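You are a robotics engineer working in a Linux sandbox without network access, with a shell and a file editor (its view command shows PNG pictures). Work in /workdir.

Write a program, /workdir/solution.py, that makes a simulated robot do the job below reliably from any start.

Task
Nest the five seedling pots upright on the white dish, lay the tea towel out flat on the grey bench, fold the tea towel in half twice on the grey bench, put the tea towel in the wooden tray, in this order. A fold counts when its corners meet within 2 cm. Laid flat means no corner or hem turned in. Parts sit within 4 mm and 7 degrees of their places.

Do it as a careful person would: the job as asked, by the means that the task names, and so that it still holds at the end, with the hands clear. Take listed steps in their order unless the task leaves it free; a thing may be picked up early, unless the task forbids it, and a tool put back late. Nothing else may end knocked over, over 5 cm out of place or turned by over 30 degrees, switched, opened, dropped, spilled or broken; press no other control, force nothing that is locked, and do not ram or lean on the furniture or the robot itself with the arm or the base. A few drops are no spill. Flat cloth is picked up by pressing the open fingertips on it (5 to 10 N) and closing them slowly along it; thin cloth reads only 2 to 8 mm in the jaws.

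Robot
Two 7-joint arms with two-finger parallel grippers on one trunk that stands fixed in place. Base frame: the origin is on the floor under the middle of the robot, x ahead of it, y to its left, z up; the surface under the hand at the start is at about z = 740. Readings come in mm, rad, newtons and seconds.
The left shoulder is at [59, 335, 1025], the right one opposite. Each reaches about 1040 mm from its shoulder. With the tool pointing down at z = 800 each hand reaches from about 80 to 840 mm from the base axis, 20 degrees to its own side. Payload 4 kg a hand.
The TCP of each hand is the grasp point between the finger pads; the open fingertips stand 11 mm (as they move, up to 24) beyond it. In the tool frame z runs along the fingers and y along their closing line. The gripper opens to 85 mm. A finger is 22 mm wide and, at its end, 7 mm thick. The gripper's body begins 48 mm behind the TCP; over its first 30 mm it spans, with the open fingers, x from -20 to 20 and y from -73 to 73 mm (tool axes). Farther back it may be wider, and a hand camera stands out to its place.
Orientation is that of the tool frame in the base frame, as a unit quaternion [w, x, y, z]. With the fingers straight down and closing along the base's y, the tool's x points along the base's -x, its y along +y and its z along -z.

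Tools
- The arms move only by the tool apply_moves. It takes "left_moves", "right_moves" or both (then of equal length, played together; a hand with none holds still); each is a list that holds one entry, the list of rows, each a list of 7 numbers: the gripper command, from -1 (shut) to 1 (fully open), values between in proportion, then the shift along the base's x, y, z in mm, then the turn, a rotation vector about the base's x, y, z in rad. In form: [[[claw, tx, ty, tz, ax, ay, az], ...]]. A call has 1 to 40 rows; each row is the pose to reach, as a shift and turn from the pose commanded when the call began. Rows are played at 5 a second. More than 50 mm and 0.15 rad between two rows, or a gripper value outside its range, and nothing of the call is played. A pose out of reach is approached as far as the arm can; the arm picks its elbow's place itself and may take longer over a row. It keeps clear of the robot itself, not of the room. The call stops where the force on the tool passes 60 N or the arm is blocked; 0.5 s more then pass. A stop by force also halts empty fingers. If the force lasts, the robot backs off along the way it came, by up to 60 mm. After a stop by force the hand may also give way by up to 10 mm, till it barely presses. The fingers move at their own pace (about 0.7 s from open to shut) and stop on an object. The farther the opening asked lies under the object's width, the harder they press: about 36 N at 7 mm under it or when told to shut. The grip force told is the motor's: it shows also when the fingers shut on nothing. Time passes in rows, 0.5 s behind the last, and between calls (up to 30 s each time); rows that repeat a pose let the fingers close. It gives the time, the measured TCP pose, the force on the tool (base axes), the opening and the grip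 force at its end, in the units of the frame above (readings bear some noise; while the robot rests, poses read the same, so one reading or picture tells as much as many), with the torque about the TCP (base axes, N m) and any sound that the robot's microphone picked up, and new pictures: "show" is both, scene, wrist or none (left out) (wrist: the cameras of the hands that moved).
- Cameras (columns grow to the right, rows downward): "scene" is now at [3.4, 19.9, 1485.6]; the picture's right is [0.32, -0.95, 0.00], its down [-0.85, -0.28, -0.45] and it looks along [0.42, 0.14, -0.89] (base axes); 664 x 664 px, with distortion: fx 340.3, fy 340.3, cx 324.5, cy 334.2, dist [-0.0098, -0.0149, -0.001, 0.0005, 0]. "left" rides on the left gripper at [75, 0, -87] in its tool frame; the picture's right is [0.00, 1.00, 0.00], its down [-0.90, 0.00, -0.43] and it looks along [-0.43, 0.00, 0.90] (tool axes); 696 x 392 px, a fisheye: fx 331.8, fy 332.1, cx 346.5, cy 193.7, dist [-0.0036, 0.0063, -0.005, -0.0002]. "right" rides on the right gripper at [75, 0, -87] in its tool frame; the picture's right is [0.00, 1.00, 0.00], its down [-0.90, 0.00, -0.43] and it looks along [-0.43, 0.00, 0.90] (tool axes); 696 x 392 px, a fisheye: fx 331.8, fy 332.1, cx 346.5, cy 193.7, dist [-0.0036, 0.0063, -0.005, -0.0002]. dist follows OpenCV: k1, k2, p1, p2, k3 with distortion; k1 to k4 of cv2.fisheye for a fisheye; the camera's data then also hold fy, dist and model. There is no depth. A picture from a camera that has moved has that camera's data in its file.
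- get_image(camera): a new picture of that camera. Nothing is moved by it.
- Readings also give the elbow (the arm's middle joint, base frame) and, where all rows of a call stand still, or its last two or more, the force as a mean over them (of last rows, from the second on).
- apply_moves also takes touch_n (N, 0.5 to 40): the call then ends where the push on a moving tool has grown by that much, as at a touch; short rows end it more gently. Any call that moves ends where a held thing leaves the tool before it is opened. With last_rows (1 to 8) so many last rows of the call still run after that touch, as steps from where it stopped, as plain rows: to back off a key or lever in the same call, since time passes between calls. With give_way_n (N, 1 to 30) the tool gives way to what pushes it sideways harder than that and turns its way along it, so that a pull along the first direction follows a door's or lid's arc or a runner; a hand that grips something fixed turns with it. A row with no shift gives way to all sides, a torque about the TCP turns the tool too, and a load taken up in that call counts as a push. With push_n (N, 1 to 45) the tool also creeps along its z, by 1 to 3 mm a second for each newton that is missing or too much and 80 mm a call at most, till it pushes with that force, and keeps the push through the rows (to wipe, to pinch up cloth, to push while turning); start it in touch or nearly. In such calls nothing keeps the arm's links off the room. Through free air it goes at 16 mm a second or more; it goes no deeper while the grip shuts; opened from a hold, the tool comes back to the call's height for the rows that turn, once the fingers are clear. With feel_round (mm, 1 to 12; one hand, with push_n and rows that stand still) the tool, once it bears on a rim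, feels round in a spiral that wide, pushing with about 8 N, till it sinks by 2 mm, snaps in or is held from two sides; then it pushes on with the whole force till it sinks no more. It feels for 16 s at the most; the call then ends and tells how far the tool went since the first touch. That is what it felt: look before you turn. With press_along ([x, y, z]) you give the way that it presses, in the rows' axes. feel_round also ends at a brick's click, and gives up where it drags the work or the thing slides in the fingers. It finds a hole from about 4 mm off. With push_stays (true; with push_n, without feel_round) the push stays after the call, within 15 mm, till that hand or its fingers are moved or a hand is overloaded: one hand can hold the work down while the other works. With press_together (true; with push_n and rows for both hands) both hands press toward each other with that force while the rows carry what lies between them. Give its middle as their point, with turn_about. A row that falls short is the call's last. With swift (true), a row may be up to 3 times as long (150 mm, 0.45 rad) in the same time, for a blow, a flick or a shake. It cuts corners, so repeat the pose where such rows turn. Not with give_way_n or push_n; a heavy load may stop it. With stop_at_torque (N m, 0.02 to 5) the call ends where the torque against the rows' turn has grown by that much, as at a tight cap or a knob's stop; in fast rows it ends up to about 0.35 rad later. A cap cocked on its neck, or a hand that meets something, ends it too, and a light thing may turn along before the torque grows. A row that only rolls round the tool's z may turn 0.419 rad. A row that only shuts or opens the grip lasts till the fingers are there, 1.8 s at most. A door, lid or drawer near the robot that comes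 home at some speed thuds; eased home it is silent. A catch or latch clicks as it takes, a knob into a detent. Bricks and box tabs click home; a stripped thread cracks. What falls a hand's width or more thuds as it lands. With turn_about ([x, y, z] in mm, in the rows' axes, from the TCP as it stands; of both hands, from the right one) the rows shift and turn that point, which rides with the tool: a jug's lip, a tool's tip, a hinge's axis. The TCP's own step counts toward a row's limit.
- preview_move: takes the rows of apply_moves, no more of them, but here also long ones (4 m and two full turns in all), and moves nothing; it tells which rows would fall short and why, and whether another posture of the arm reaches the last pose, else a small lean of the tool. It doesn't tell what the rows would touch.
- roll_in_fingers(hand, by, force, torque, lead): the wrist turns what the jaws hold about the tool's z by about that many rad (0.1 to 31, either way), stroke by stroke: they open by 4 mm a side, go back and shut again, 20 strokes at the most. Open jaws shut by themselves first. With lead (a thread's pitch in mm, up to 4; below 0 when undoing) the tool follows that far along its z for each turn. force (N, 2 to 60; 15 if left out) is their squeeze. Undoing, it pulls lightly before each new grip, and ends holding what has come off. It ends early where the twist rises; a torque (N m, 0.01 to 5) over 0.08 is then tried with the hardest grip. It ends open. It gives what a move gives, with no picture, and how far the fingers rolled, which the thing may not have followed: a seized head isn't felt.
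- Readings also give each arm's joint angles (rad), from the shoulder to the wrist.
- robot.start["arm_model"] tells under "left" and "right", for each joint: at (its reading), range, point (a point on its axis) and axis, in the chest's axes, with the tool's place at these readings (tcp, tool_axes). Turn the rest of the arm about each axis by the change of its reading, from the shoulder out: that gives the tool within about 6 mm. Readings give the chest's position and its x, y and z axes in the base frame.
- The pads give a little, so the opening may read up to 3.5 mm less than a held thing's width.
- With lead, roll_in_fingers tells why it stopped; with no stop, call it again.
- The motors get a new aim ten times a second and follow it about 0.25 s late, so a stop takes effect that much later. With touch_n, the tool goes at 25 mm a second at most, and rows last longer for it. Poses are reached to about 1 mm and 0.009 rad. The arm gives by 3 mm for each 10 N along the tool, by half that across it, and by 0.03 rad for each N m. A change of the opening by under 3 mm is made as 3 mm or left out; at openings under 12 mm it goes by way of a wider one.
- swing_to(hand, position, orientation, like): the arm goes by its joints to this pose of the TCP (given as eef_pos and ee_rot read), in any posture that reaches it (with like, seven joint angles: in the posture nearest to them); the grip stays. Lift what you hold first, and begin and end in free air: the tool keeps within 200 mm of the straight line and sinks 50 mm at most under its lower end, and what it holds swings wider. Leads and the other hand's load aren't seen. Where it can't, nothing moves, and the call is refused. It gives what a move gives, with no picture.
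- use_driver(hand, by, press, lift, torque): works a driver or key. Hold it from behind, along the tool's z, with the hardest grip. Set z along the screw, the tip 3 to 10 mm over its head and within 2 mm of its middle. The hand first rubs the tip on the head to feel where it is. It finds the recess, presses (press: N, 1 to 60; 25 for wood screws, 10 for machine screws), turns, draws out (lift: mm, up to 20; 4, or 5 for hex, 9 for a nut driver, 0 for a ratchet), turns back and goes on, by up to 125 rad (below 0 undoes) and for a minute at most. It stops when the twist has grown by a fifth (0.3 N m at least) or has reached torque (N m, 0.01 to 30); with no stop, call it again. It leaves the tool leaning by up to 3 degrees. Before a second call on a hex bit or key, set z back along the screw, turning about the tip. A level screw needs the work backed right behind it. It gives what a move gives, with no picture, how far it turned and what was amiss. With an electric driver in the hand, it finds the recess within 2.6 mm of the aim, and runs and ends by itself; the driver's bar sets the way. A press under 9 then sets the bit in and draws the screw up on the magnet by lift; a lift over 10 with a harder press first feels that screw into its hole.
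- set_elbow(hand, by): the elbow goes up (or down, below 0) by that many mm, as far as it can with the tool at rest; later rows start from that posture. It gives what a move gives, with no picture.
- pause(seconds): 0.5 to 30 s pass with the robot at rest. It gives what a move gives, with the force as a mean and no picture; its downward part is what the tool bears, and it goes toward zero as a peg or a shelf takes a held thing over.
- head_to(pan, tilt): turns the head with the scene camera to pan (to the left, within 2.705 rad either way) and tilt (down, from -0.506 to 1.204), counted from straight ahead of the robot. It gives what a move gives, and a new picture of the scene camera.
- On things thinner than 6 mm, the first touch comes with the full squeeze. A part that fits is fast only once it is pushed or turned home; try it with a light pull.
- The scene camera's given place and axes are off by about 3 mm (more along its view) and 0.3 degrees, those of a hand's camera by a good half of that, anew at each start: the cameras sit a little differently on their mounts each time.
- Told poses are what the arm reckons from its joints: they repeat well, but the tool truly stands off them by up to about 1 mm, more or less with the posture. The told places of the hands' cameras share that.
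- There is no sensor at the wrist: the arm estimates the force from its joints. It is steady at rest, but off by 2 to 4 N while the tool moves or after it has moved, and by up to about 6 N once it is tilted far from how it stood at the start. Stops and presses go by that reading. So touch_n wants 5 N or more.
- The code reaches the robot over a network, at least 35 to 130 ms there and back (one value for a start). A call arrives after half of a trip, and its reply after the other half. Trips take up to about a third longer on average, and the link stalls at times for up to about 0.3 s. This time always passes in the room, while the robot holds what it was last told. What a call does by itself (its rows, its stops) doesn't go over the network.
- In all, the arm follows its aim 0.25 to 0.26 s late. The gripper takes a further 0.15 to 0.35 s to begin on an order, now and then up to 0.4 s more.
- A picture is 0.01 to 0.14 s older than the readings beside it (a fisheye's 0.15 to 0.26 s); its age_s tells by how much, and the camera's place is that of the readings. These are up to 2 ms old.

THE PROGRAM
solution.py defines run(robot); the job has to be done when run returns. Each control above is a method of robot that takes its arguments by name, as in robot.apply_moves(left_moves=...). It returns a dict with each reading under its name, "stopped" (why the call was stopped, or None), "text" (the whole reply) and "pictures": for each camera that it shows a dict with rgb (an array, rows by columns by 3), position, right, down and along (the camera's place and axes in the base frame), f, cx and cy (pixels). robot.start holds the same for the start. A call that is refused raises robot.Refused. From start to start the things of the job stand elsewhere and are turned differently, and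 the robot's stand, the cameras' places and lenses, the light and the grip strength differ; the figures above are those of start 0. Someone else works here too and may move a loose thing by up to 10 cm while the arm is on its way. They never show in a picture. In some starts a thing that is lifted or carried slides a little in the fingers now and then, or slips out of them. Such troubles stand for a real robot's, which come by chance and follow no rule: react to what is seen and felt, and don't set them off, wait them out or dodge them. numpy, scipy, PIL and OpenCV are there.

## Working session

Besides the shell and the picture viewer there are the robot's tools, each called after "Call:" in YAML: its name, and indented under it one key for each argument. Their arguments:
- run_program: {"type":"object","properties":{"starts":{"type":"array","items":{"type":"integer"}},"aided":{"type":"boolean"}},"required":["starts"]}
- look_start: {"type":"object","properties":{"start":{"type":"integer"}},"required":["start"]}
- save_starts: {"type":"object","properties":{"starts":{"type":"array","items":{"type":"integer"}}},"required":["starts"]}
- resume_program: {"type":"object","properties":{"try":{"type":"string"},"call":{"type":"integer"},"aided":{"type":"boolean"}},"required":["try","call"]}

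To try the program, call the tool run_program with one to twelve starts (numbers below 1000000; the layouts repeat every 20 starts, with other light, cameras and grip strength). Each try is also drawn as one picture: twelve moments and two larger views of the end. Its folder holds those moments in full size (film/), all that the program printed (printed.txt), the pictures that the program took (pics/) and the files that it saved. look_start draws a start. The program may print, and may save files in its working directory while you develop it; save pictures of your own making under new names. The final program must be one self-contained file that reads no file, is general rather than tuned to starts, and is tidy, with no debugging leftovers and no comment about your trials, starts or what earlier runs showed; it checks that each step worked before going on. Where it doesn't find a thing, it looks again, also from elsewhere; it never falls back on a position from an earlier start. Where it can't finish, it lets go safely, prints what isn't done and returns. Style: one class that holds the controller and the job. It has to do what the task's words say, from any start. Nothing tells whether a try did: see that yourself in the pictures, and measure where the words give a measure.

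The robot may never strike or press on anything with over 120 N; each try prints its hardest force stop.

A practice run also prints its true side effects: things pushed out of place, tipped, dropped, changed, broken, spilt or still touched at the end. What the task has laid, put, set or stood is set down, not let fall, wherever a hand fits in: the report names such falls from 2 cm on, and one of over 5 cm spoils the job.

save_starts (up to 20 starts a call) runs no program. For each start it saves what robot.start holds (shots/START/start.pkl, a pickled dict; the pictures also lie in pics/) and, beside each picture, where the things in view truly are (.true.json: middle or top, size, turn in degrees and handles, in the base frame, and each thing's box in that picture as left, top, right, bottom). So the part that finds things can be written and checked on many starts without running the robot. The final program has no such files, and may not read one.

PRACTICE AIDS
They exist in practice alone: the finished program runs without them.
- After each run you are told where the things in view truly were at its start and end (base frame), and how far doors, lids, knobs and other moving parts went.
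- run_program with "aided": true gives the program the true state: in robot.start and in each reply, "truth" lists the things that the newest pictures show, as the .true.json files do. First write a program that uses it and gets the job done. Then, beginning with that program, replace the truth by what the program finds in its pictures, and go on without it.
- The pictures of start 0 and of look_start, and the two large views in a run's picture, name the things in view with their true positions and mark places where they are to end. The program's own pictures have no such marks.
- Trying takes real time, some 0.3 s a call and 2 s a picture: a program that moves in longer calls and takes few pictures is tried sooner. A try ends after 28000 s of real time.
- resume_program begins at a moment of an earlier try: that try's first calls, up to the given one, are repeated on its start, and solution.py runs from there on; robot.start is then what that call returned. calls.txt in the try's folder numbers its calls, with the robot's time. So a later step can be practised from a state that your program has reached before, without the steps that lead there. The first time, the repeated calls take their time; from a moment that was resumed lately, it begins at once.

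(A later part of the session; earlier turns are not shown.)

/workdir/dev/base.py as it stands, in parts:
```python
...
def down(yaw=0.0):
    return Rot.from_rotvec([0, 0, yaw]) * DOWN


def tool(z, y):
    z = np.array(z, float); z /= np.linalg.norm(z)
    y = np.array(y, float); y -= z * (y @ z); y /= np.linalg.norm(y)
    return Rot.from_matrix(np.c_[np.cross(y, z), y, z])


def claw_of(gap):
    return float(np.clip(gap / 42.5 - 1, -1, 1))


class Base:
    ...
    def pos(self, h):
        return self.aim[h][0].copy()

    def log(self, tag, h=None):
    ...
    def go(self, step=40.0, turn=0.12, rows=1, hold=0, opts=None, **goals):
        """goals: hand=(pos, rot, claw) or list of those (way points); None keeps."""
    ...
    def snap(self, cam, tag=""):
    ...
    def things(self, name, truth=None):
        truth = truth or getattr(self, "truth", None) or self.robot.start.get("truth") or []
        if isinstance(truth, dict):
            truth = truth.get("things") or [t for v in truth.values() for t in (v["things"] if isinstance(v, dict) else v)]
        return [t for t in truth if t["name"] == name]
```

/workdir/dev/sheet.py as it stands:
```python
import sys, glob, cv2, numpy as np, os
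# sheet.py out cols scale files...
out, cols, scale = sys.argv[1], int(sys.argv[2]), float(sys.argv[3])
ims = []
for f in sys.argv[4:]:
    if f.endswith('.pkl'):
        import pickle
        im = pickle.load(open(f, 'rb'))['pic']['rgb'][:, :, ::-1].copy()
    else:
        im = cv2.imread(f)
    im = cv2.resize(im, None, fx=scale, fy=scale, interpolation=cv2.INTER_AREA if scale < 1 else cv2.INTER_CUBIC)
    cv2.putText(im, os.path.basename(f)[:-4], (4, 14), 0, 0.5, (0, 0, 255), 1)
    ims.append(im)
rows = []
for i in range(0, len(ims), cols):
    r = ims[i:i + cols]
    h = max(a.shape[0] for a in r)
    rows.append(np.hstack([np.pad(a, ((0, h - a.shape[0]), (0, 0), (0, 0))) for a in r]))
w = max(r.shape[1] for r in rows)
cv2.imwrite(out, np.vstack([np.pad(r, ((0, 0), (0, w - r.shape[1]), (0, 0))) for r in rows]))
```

View /workdir/viz/a.png

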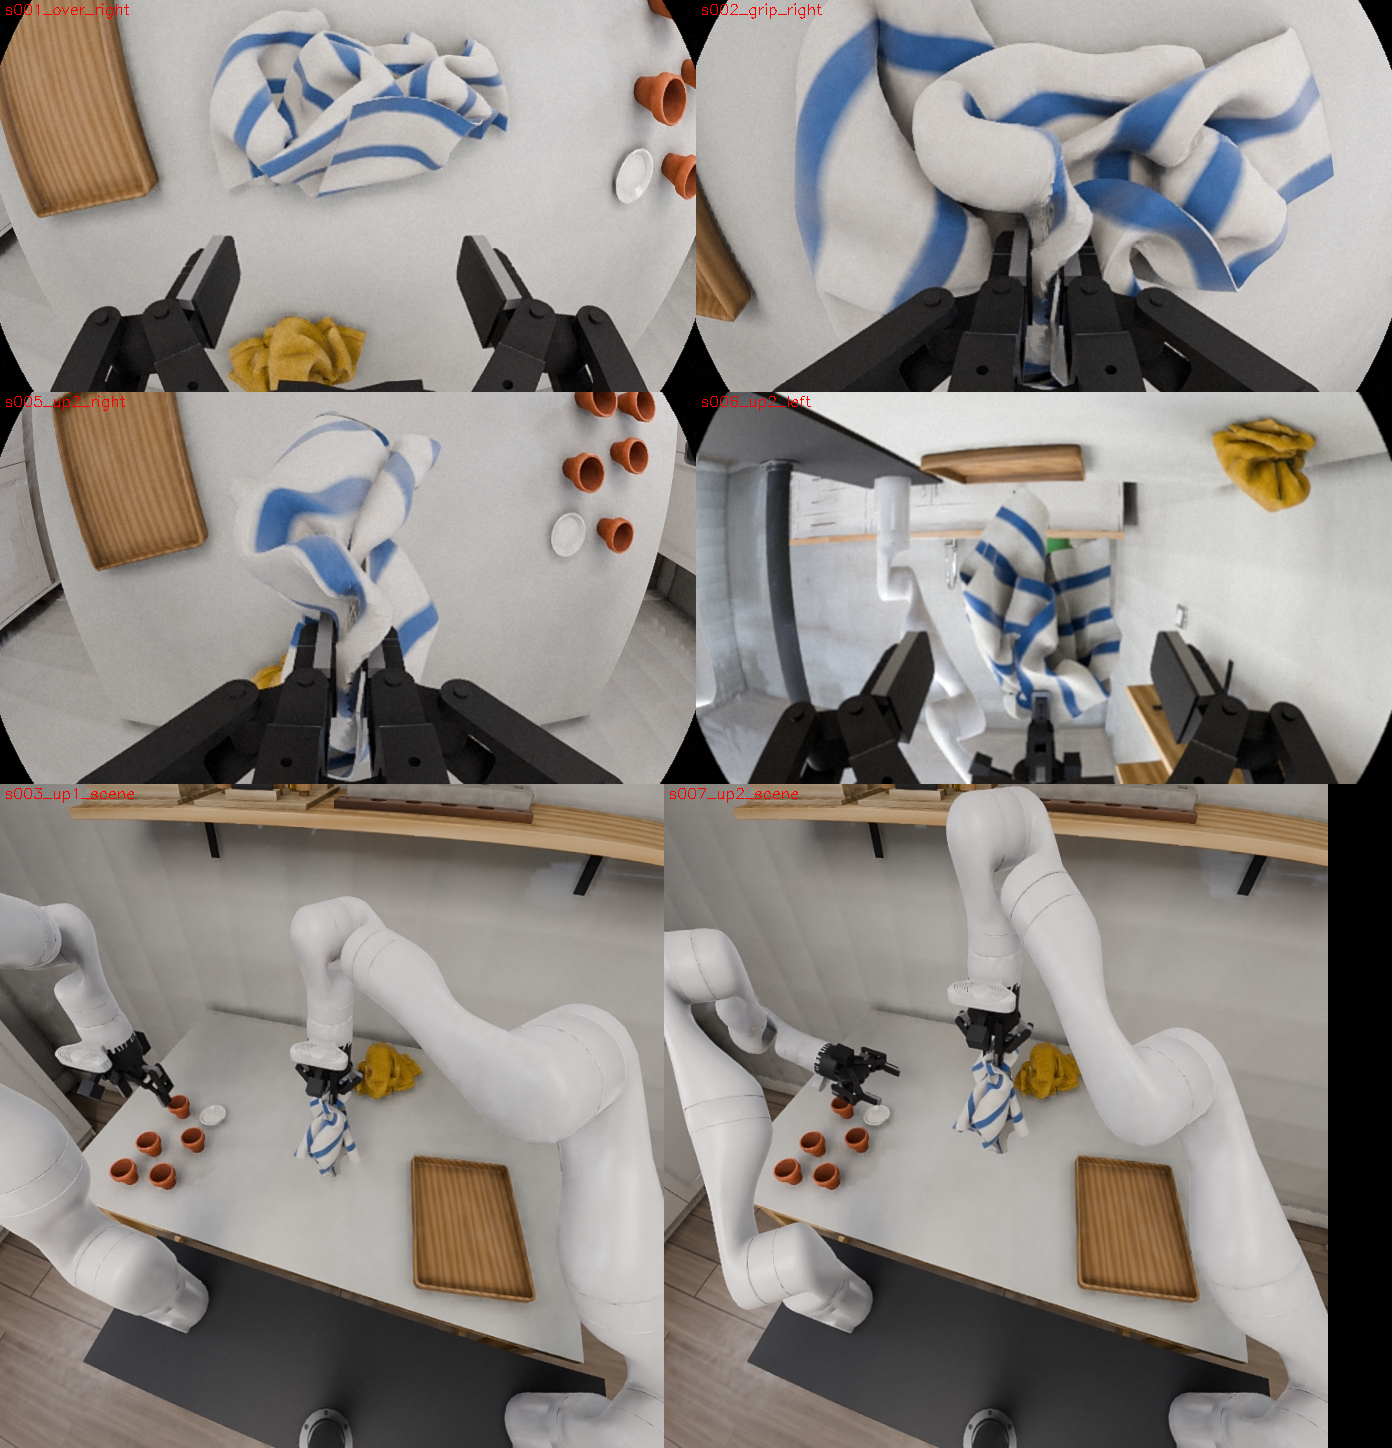

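```bash
cd /workdir/dev && cat > geo.py <<'EOF'
import numpy as np, cv2, pickle
from scipy.spatial.transform import Rotation as Rot

def project(pic, P):
    P = np.asarray(P, float)
    d = P - pic["position"]
    x, y, z = d @ pic["right"], d @ pic["down"], d @ pic["along"]
    k = pic["dist"]
    if pic["model"] == "fisheye":
        r = np.hypot(x, y) + 1e-9
        t = np.arctan2(r, z)
        s = t * (1 + k[0] * t**2 + k[1] * t**4 + k[2] * t**6 + k[3] * t**8) / r
        u, v = x * s, y * s
    else:
        z = np.maximum(z, 1e-3)
        a, b = x / z, y / z
        r2 = np.minimum(a * a + b * b, 2.5)
        s = 1 + k[0] * r2 + k[1] * r2**2 + k[4] * r2**3
        u = a * s + 2 * k[2] * a * b + k[3] * (r2 + 2 * a * a)
        v = b * s + k[2] * (r2 + 2 * b * b) + 2 * k[3] * a * b
    return np.stack([pic["f"] * u + pic["cx"], pic["fy"] * v + pic["cy"]], -1)

def ortho(pic, x0, x1, y0, y1, z=741, res=1.0):
    xs = np.arange(x1, x0, -res); ys = np.arange(y1, y0, -res)
    X, Y = np.meshgrid(xs, ys, indexing="ij")
    uv = project(pic, np.stack([X, Y, np.full_like(X, z)], -1)).astype(np.float32)
    return cv2.remap(pic["rgb"], uv[..., 0], uv[..., 1], cv2.INTER_CUBIC)

def load(f):
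    return pickle.load(open(f, "rb"))

MODEL = load("/workdir/shots/0/start.pkl")["arm_model"]
CHEST = np.array([0, 0, 1024.7])

def fk(h, q):
    m = MODEL[h]
    R, t = np.eye(3), np.zeros(3)
    pts, axes = [], []
    for p, a, q0, qi in zip(m["point"], m["axis"], m["at"], q):
        p, a = np.array(p), np.array(a)
        pts.append(R @ p + t + CHEST); axes.append(R @ a)
        Ri = Rot.from_rotvec(a * (qi - q0)).as_matrix()
        t = R @ (p - Ri @ p) + t
        R = R @ Ri
    return R @ m["tcp"] + t + CHEST, R @ np.array(m["tool_axes"]).T, np.array(pts), np.array(axes)

def ik(h, p, r, q, iters=60):
    q = np.array(q, float)
    lo, hi = np.array(MODEL[h]["range"]).T
    for _ in range(iters):
        P, R, pts, axes = fk(h, q)
        e = np.r_[(p - P) / 300, Rot.from_matrix(r.as_matrix() @ R.T).as_rotvec()]
        if np.linalg.norm(e) < 1e-3: break
        J = np.vstack([np.cross(axes, P - pts).T / 300, axes.T])
        free = np.ones(7)
        for _ in range(2):
            Jf = J * free
            dq = Jf.T @ np.linalg.solve(Jf @ Jf.T + 0.003 * np.eye(6), e)
            free = free * ~(((q <= lo + 0.02) & (dq < 0)) | ((q >= hi - 0.02) & (dq > 0)))
        q = np.clip(q + dq * min(1, 0.3 / max(np.abs(dq).max(), 1e-9)), lo + 0.02, hi - 0.02)
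    return q, np.linalg.norm(e[:3]) * 300, np.linalg.norm(e[3:])
EOF
python3 -c "
from geo import *
print(fk('right',[0.874, 0.972, 0.003, 0.099, -0.002, 2.065, 2.267])[0], fk('left',[-0.648, 0.93, 0.168, 1.506, -0.873, 1.855, -0.44])[:2])
ims=[]
for pic in [load('../runs/003_start0/s001_over_right.pkl')['pic']]+[load(f'../shots/{i}/start.pkl')['pictures']['right'] for i in (1,7,12,5,9)]:
    im=pic['rgb'].astype(np.float32)
    g=cv2.GaussianBlur(im,(0,0),1.5)+3
    L=np.log(g)
    rg=L[...,0]-L[...,1]; bg=L[...,2]-L[...,1]
    ok=(abs(rg)<0.2)&(g[...,1]>100)
    rg-=np.median(rg[ok]); bg-=np.median(bg[ok])
    f=lambda a,s: cv2.cvtColor(np.clip(128+a*s,0,255).astype(np.uint8),cv2.COLOR_GRAY2BGR)
    ims.append(np.hstack([pic['rgb'][:260,150:620,::-1],f(rg,4000)[:260,150:620],f(bg,4000)[:260,150:620]]))
cv2.imwrite('../viz/a.png',np.vstack(ims))
"
```

```text
[ 460.39624204  150.06345374 1103.07036552] (array([460.36678059, 400.55971827, 949.81395424]), array([[ 0.00189846,  0.99999431,  0.00282392],
       [ 0.28794103,  0.00215746, -0.95764602],
       [-0.95764654,  0.0026314 , -0.28793536]]))
```

View /workdir/viz/a.png

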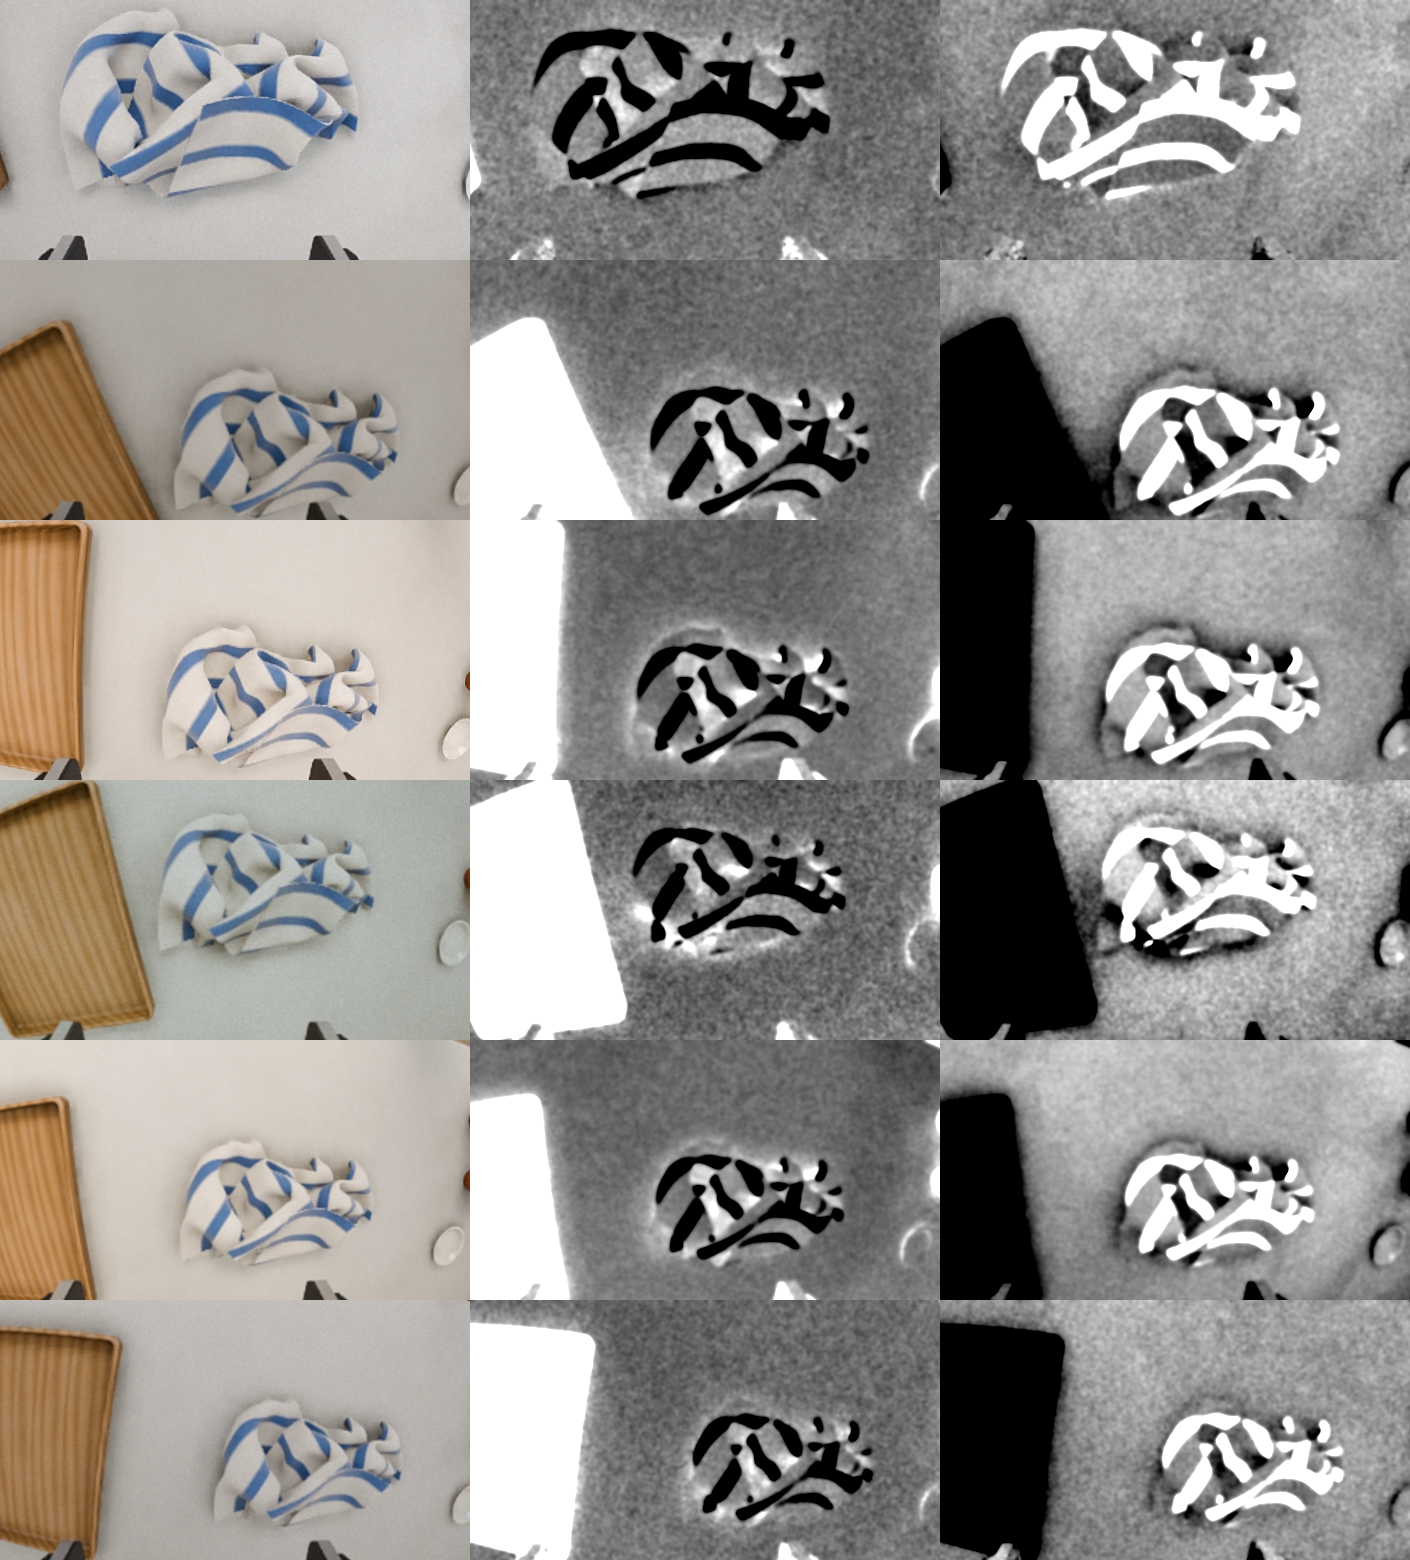

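```bash
cd /workdir/dev && cat >> base.py <<'EOF'

    def corners(self, cam="scene", tag=""):
        self.snap(cam, tag)
        return np.array(self.things("tea towel")[0]["own_corners"])

    def pinch(self, spots, gap=40, push=7, rows=8, z0=785):
        """spots: hand -> (xy, rot)"""
        c = claw_of(gap)
        self.go(**{h: ([*xy[:2], z0 + 30], r, c) for h, (xy, r) in spots.items()})
        self.go(**{h: ([*xy[:2], z0 - 12], r, c) for h, (xy, r) in spots.items()}, step=20)
        for h, (xy, r) in spots.items():
            self.go(**{h: ([*xy[:2], 750], r, c)}, step=3, opts=dict(touch_n=5))
            self.log("touch", h)
            self.go(**{h: (None, None, -1)}, rows=rows, hold=2, opts=dict(push_n=push))
            self.log("pinch", h)
EOF
cat > e3.py <<'EOF'

def run(robot):
    b = Base(robot)
    b.now = robot.head_to(pan=0.3, tilt=0.9)
    b.go(left=([450, 290, 900], down()), right=([400, -150, 1000], down()))
    b.snap("left", "over")
    b.pinch({"left": ([452, 288], down())})
    b.snap("left", "pinched")
    b.go(left=([452, 288, 850], down()), step=20)
    b.snap("left", "lift")
    b.log("lift", "left")
    b.go(left=([450, 200, 1330], tool([1, -0.5, -0.5], [0.5, 1, 0])), step=35, hold=3)
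    b.log("high", "left")
    print(b.now["left_joint angles"])
    b.snap("scene", "high")
    b.snap("left", "high")
    b.go(right=([450, -120, 1000], tool([0, 1, -0.4], [-1, 0, 0])))
    b.snap("right", "high")
    print(b.now["right_joint angles"])
    b.log("end")
EOF
cat base.py e3.py > ../solution.py
```

```text
(no output)
```

Call:
run_program:
  starts: [0]
  aided: true

```text
start 0: the program ran to its end; ended at 28 s after 15 calls; force stops 0; side effects: tea towel is still touched; picture: runs/004_start0/film.png
truly, at the start (base frame, mm): white dish middle [507.0, 508.0, 746.0], turned -81.0 degrees; seedling pot middle [267.0, 610.0, 768.0], turned -66.0 degrees; seedling pot middle [284.0, 511.0, 768.0], turned -86.0 degrees; seedling pot middle [356.0, 599.0, 768.0], turned -85.0 degrees; seedling pot middle [401.0, 497.0, 768.0], turned -69.0 degrees; seedling pot middle [490.0, 595.0, 768.0], turned -90.0 degrees; tea towel middle [448.0, 157.0, 766.0], its own corners [[466.0, 305.0, 741.0], [388.0, 156.0, 743.0], [527.0, 67.0, 741.0], [435.0, 152.0, 816.0]], 20% lying open; grey bench top [580.0, 180.0, 740.0], turned 90.0 degrees; linen tray top [392.0, -193.0, 746.0], turned -81.0 degrees; wooden tray middle [392.0, -193.0, 755.0], turned -81.0 degrees
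truly, at the end (base frame, mm): white dish middle [507.0, 508.0, 746.0], turned -81.0 degrees; seedling pot middle [267.0, 610.0, 768.0], turned -66.0 degrees; seedling pot middle [284.0, 511.0, 768.0], turned -86.0 degrees; seedling pot middle [356.0, 599.0, 768.0], turned -85.0 degrees; seedling pot middle [401.0, 497.0, 768.0], turned -69.0 degrees; seedling pot middle [490.0, 595.0, 768.0], turned -90.0 degrees; tea towel middle [468.0, 190.0, 1014.0], its own corners [[481.0, 185.0, 1329.0], [543.0, 223.0, 854.0], [445.0, 186.0, 741.0], [462.0, 204.0, 1016.0]], 9% lying open; grey bench top [580.0, 180.0, 740.0], turned 90.0 degrees; linen tray top [392.0, -193.0, 746.0], turned -81.0 degrees; wooden tray middle [392.0, -193.0, 755.0], turned -81.0 degrees
   towel over [[466.0, 305.0, 741.0], [388.0, 156.0, 743.0], [527.0, 67.0, 741.0], [435.0, 152.0, 816.0]] open 0.2 top 818.0 {}
[7.3s real 11] touch | l [452.5, 287.8, 766.2] F[0.2, 0.3, 1.0] gap 40.9 gf 0.1 STOP stopped in row 5 (left hand): the force on the tool changed by as much as was asked; the commanded pose now lies on the row's line, as far along as the tool got
[16.2s real 36] pinch | l [452.1, 288.3, 768.7] F[-1.0, 1.1, 6.9] gap 7.5 gf 16.6
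   towel pinched [[467.0, 295.0, 743.0], [387.0, 156.0, 742.0], [528.0, 67.0, 741.0], [455.0, 159.0, 810.0]] open 0.21 top 810.0 {}
   towel lift [[468.0, 288.0, 816.0], [387.0, 156.0, 743.0], [528.0, 67.0, 741.0], [456.0, 158.0, 808.0]] open 0.21 top 831.0 {}
[17.8s real 44] lift | l [451.8, 287.9, 847.0] F[1.3, 0.2, -1.3] gap 2.0 gf 36.2
[22.3s real 55] high | l [449.8, 199.9, 1327.1] F[0.2, 0.4, -1.0] gap 2.0 gf 36.3
[0.325, -0.435, 0.141, 1.848, -0.377, 0.644, -2.667]
   towel high [[481.0, 185.0, 1329.0], [522.0, 149.0, 854.0], [441.0, 190.0, 741.0], [467.0, 201.0, 1017.0]] open 0.07 top 1329.0 {}
   towel high [[481.0, 185.0, 1329.0], [532.0, 159.0, 854.0], [441.0, 189.0, 741.0], [467.0, 202.0, 1017.0]] open 0.08 top 1329.0 {}
   fell short right [ 445.  -121.8 1000.4] [ 450. -120. 1000.] 0.16459174879771313
   towel high [[481.0, 185.0, 1329.0], [543.0, 223.0, 854.0], [445.0, 186.0, 741.0], [462.0, 204.0, 1016.0]] open 0.09 top 1329.0 {}
[-0.187, 2.065, -3.049, 2.073, 1.513, 1.955, 3.061]
[28.1s real 72] end | l [449.9, 199.9, 1326.9] F[0.1, 0.9, -1.2] gap 2.0 gf 36.1 | r [445.0, -121.8, 1000.4] F[-0.4, -2.5, 0.7] gap 85.3 gf 0.0
```

```bash
cd /workdir; cd runs/004_start0; python3 ../../dev/sheet.py ../../viz/a.png 2 1 s001* s002* s003* s005* s004* s006*
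```

```text
(no output)
```

View /workdir/viz/a.png

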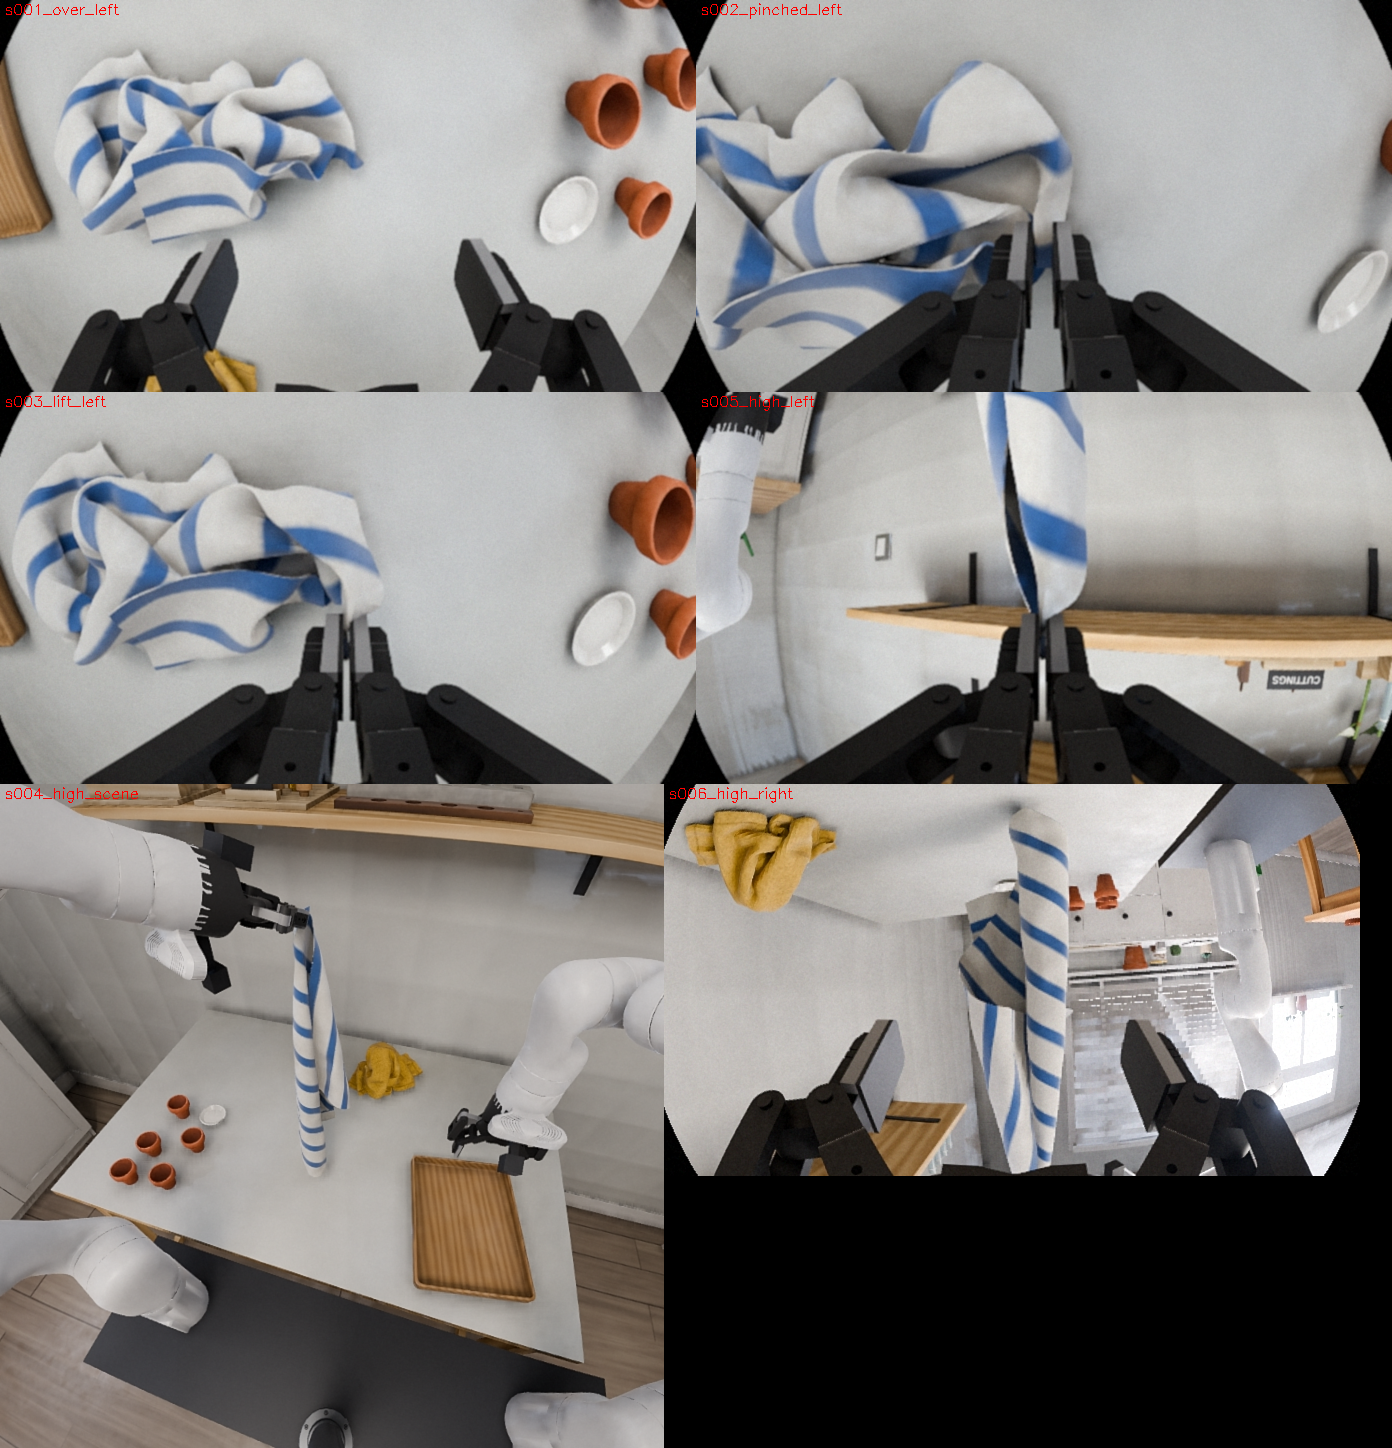

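```bash
cd /workdir/dev && cat >> base.py <<'EOF'


def lean(r, toward, angle):
    t = np.array([toward[0], toward[1], 0.0]); t /= np.linalg.norm(t)
    return Rot.from_rotvec(np.cross([0, 0, -1], t) * angle) * r
EOF
python3 - <<'EOF'
import re
s=open('base.py').read()
s=s.replace("rows=8, z0=785","rows=4, z0=785").replace("rows=rows, hold=2, opts=dict(push_n=push))","rows=rows, hold=1, opts=dict(push_n=push))")
open('base.py','w').write(s)
EOF
cat > e4.py <<'EOF'

def run(robot):
    b = Base(robot)
    b.now = robot.head_to(pan=0.3, tilt=0.9)
    R = down(-np.pi + 0.01)
    b.go(left=[([450, 400, 950], down(-1.5)), ([450, 290, 900], R)], right=[([400, -150, 1000], down(-1.5)), ([400, -150, 1000], R)], turn=0.145)
    b.pinch({"left": ([452, 288], R)})
    b.go(left=([452, 288, 850], R), step=20)
    b.go(left=([380, 130, 1380], lean(R, [1, -0.6], 1.1)), step=35, hold=5)
    b.snap("scene", "high")
    b.go(left=[([380, 140, 1340],), ([380, 240, 1290],), ([380, 400, 1180], lean(R, [1, -0.6], 0.9))], step=20, hold=2)
    b.go(right=([380, 100, 900], R))
    c = b.corners("right", "tip")
    b.snap("scene", "tip")
    b.pinch({"right": (c[2] + [0, 15, 0], down(-np.pi / 2))})
    b.snap("right", "pinched")
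    b.go(right=([*b.pos("right")[:2], 830],), step=20)
    b.log("lift")
    b.go(left=([420, 460, 1080], lean(R, [0, -1], 0.6)), right=([420, -60, 1080], lean(down(-np.pi / 2), [0, 1], 0.6)), step=30, hold=4)
    b.snap("scene", "diag")
    for k in range(3):
        b.go(left=(b.pos("left") + [0, 8, 0],), right=(b.pos("right") - [0, 8, 0],), step=4, hold=2)
        b.log("stretch")
    b.snap("scene", "diag2")
    print(b.now["left_joint angles"], b.now["right_joint angles"])
    l, r = b.pos("left"), b.pos("right")
    b.go(left=[([440, l[1], 1020],), ([340, l[1], 920],), ([230, l[1], 830],)], right=[([440, r[1], 1020],), ([340, r[1], 920],), ([230, r[1], 830],)], step=20, hold=2)
    b.log("laid")
    b.snap("scene", "laid")
    b.snap("left", "laid")
    b.snap("right", "laid")
EOF
cat base.py e4.py > ../solution.py
```

```text
(no output)
```

Call:
run_program:
  starts: [0,9]
  aided: true

```text
start 0: the program ran to its end; ended at 54 s after 29 calls; force stops 0; side effects: tea towel is still touched; picture: runs/005_start0/film.png
truly, at the start (base frame, mm): white dish middle [507.0, 508.0, 746.0], turned -81.0 degrees; seedling pot middle [267.0, 610.0, 768.0], turned -66.0 degrees; seedling pot middle [284.0, 511.0, 768.0], turned -86.0 degrees; seedling pot middle [356.0, 599.0, 768.0], turned -85.0 degrees; seedling pot middle [401.0, 497.0, 768.0], turned -69.0 degrees; seedling pot middle [490.0, 595.0, 768.0], turned -90.0 degrees; tea towel middle [448.0, 157.0, 766.0], its own corners [[466.0, 305.0, 741.0], [388.0, 156.0, 743.0], [527.0, 67.0, 741.0], [435.0, 152.0, 816.0]], 20% lying open; grey bench top [580.0, 180.0, 740.0], turned 90.0 degrees; linen tray top [392.0, -193.0, 746.0], turned -81.0 degrees; wooden tray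 middle [392.0, -193.0, 755.0], turned -81.0 degrees
truly, at the end (base frame, mm): white dish middle [507.0, 508.0, 746.0], turned -81.0 degrees; seedling pot middle [267.0, 610.0, 768.0], turned -66.0 degrees; seedling pot middle [284.0, 511.0, 768.0], turned -86.0 degrees; seedling pot middle [356.0, 599.0, 768.0], turned -85.0 degrees; seedling pot middle [401.0, 497.0, 768.0], turned -69.0 degrees; seedling pot middle [490.0, 595.0, 768.0], turned -90.0 degrees; tea towel middle [357.0, 375.0, 763.0], its own corners [[273.0, 465.0, 819.0], [367.0, 401.0, 741.0], [414.0, 111.0, 741.0], [468.0, 467.0, 741.0]], 29% lying open; grey bench top [580.0, 180.0, 740.0], turned 90.0 degrees; linen tray top [392.0, -193.0, 746.0], turned -81.0 degrees; wooden tray middle [392.0, -193.0, 755.0], turned -81.0 degrees
   towel high [[416.0, 119.0, 1372.0], [430.0, 196.0, 905.0], [417.0, 97.0, 780.0], [387.0, 67.0, 1065.0]] open 0.09 top 1375.0 {}
   towel tip [[414.0, 389.0, 1165.0], [377.0, 397.0, 741.0], [404.0, 108.0, 741.0], [401.0, 322.0, 860.0]] open 0.16 top 1170.0 {}
   towel tip [[414.0, 389.0, 1165.0], [377.0, 397.0, 741.0], [404.0, 108.0, 741.0], [401.0, 320.0, 861.0]] open 0.16 top 1170.0 {}
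[32.4s real 66] touch | r [404.2, 123.1, 764.2] F[0.9, -0.6, 1.7] gap 40.3 gf 0.4 STOP stopped in row 6 (right hand): the force on the tool changed by as much as was asked; the commanded pose now lies on the row's line, as far along as the tool got
[39.8s real 78] pinch | r [404.5, 124.1, 765.5] F[-0.5, -0.5, 6.9] gap 0.0 gf 16.9
   towel pinched [[414.0, 389.0, 1165.0], [377.0, 397.0, 741.0], [420.0, 111.0, 741.0], [406.0, 325.0, 859.0]] open 0.16 top 1170.0 {}
[41.2s real 82] lift | l [379.6, 398.7, 1175.2] F[-0.4, -0.9, -1.2] gap 2.0 gf 35.6 | r [404.3, 122.7, 824.9] F[0.0, -1.6, -1.3] gap 0.0 gf 16.8
   towel diag [[436.0, 441.0, 1047.0], [367.0, 400.0, 741.0], [416.0, 111.0, 741.0], [452.0, 418.0, 748.0]] open 0.2 top 1062.0 {}
[46.3s real 94] stretch | l [419.7, 466.8, 1075.2] F[-0.8, -0.4, -1.2] gap 2.0 gf 35.8 | r [420.1, -68.8, 1075.1] F[0.1, -1.7, 0.9] gap 0.0 gf 16.9
[47.6s real 96] stretch | l [419.3, 474.9, 1075.1] F[-0.3, -1.0, 0.1] gap 2.0 gf 35.8 | r [419.6, -76.6, 1075.1] F[0.8, -0.6, 0.6] gap 0.0 gf 16.5
[49.1s real 99] stretch | l [419.6, 482.6, 1075.4] F[0.4, 0.5, -1.1] gap 2.0 gf 35.7 | r [419.6, -85.0, 1075.5] F[0.3, -1.5, -0.1] gap 0.0 gf 17.0
   towel diag2 [[436.0, 465.0, 1047.0], [367.0, 400.0, 741.0], [415.0, 111.0, 741.0], [469.0, 462.0, 750.0]] open 0.2 top 1062.0 {}
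[-0.243, 0.525, 0.831, 1.381, -0.674, 1.929, 1.035] [0.045, 0.176, -0.175, 1.749, -0.609, 1.152, 1.588]
   fell short left [257.2 483.1 847.8] [230. 484. 830.] 0.006271173703125915
   fell short right [269.3 -85.  858. ] [230. -84. 830.] 0.005719286084735393
[53.6s real 115] laid | l [257.2, 483.1, 847.8] F[1.4, 0.4, 0.3] gap 2.0 gf 36.1 | r [269.3, -85.0, 858.0] F[0.1, -1.1, 0.3] gap 0.0 gf 16.5
   towel laid [[273.0, 465.0, 819.0], [367.0, 401.0, 741.0], [414.0, 111.0, 741.0], [468.0, 467.0, 741.0]] open 0.29 top 834.0 {}
   towel laid [[273.0, 465.0, 819.0], [367.0, 401.0, 741.0], [414.0, 111.0, 741.0], [468.0, 467.0, 741.0]] open 0.29 top 834.0 {}
   towel laid [[273.0, 465.0, 819.0], [367.0, 401.0, 741.0], [414.0, 111.0, 741.0], [468.0, 467.0, 741.0]] open 0.29 top 834.0 {}

start 9: the program ran to its end; ended at 52 s after 29 calls; force stops 0; side effects: tea towel is still touched; picture: runs/005_start9/film.png
truly, at the start (base frame, mm): white dish middle [508.0, 472.0, 746.0], turned -96.0 degrees; seedling pot middle [273.0, 582.0, 768.0], turned -109.0 degrees; seedling pot middle [290.0, 500.0, 768.0], turned -90.0 degrees; seedling pot middle [376.0, 601.0, 768.0], turned -86.0 degrees; seedling pot middle [377.0, 475.0, 768.0], turned -80.0 degrees; seedling pot middle [480.0, 598.0, 768.0], turned -95.0 degrees; tea towel middle [448.0, 157.0, 766.0], its own corners [[466.0, 305.0, 741.0], [388.0, 156.0, 743.0], [527.0, 67.0, 741.0], [435.0, 152.0, 816.0]], 20% lying open; grey bench top [580.0, 180.0, 740.0], turned 90.0 degrees; linen tray top [414.0, -227.0, 746.0], turned -103.0 degrees; wooden tray middle [414.0, -227.0, 755.0], turned -103.0 degrees
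truly, at the end (base frame, mm): white dish middle [508.0, 472.0, 746.0], turned -96.0 degrees; seedling pot middle [273.0, 582.0, 768.0], turned -109.0 degrees; seedling pot middle [290.0, 500.0, 768.0], turned -90.0 degrees; seedling pot middle [376.0, 601.0, 768.0], turned -86.0 degrees; seedling pot middle [377.0, 475.0, 768.0], turned -80.0 degrees; seedling pot middle [480.0, 598.0, 768.0], turned -95.0 degrees; tea towel middle [292.0, 204.0, 773.0], its own corners [[272.0, 463.0, 819.0], [412.0, 110.0, 741.0], [269.0, -71.0, 838.0], [434.0, 292.0, 755.0]], 42% lying open; grey bench top [580.0, 180.0, 740.0], turned 90.0 degrees; linen tray top [414.0, -227.0, 746.0], turned -103.0 degrees; wooden tray middle [414.0, -227.0, 755.0], turned -103.0 degrees
f 20.5
   towel high [[416.0, 117.0, 1371.0], [423.0, 189.0, 902.0], [420.0, 83.0, 780.0], [381.0, 112.0, 1061.0]] open 0.08 top 1375.0 {}
   towel tip [[415.0, 388.0, 1164.0], [400.0, 378.0, 741.0], [396.0, 103.0, 741.0], [414.0, 333.0, 854.0]] open 0.16 top 1170.0 {}
   towel tip [[415.0, 388.0, 1164.0], [400.0, 378.0, 741.0], [396.0, 103.0, 741.0], [414.0, 332.0, 854.0]] open 0.15 top 1170.0 {}
[34.1s real 67] touch | r [396.1, 118.3, 764.6] F[-1.1, -1.0, 1.8] gap 40.0 gf 0.3 STOP stopped in row 6 (right hand): the force on the tool changed by as much as was asked; the commanded pose now lies on the row's line, as far along as the tool got
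[37.3s real 73] pinch | r [396.6, 120.0, 765.9] F[-2.1, -1.5, 6.8] gap 2.0 gf 34.8
   towel pinched [[415.0, 388.0, 1164.0], [399.0, 378.0, 741.0], [397.0, 121.0, 741.0], [413.0, 330.0, 855.0]] open 0.15 top 1170.0 {}
[38.9s real 77] lift | l [379.7, 399.3, 1176.5] F[-1.3, 3.0, 0.9] gap 2.3 gf 5.1 | r [396.2, 117.8, 825.7] F[-0.1, -1.1, 0.0] gap 1.7 gf 34.7
   towel diag [[434.0, 439.0, 1046.0], [400.0, 101.0, 771.0], [420.0, -47.0, 1055.0], [413.0, 293.0, 776.0]] open 0.21 top 1076.0 {}
[44.0s real 87] stretch | l [419.9, 467.5, 1076.1] F[0.1, 1.4, 0.4] gap 2.3 gf 4.7 | r [419.9, -69.3, 1075.5] F[-0.8, 0.7, 0.1] gap 1.7 gf 34.9
[45.4s real 90] stretch | l [420.0, 475.1, 1076.2] F[0.0, 1.6, 0.5] gap 2.3 gf 4.0 | r [419.7, -77.8, 1075.5] F[-0.9, 1.3, 0.1] gap 1.7 gf 34.8
[46.8s real 92] stretch | l [419.8, 483.5, 1076.5] F[0.1, -0.1, 0.3] gap 2.3 gf 5.3 | r [420.0, -85.9, 1075.6] F[-0.7, 1.4, 0.3] gap 1.7 gf 35.0
   towel diag2 [[435.0, 463.0, 1046.0], [397.0, 109.0, 787.0], [420.0, -71.0, 1055.0], [411.0, 289.0, 794.0]] open 0.12 top 1077.0 {}
[-0.241, 0.531, 0.841, 1.375, -0.679, 1.939, 1.038] [0.11, 0.173, -0.096, 1.749, -0.62, 1.164, 1.595]
   fell short left [257.4 483.2 848.8] [230. 484. 830.] 0.006872215876405646
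   fell short right [268.7 -85.7 858.3] [230. -84. 830.] 0.008035480705995763
[51.4s real 104] laid | l [257.4, 483.2, 848.8] F[0.2, 0.6, 0.9] gap 2.3 gf 5.0 | r [268.7, -85.7, 858.3] F[-1.3, -0.4, -0.3] gap 1.7 gf 34.6
   towel laid [[272.0, 463.0, 819.0], [412.0, 110.0, 741.0], [269.0, -71.0, 838.0], [434.0, 292.0, 755.0]] open 0.42 top 860.0 {}
   towel laid [[272.0, 463.0, 819.0], [412.0, 110.0, 741.0], [269.0, -71.0, 838.0], [434.0, 292.0, 755.0]] open 0.43 top 860.0 {}
   towel laid [[272.0, 463.0, 819.0], [412.0, 110.0, 741.0], [269.0, -71.0, 838.0], [434.0, 292.0, 755.0]] open 0.42 top 860.0 {}
```

```bash
ls /workdir/runs
```

```text
002_start0
003_start0
004_start0
005_start0
005_start9
```

```bash
cd /workdir; A=runs/005_start0; B=runs/005_start9; python3 dev/sheet.py viz/a.png 2 1 $A/s002* $A/s004* $B/s002* $B/s004* $B/s006* $B/s007*
```

```text
(no output)
```

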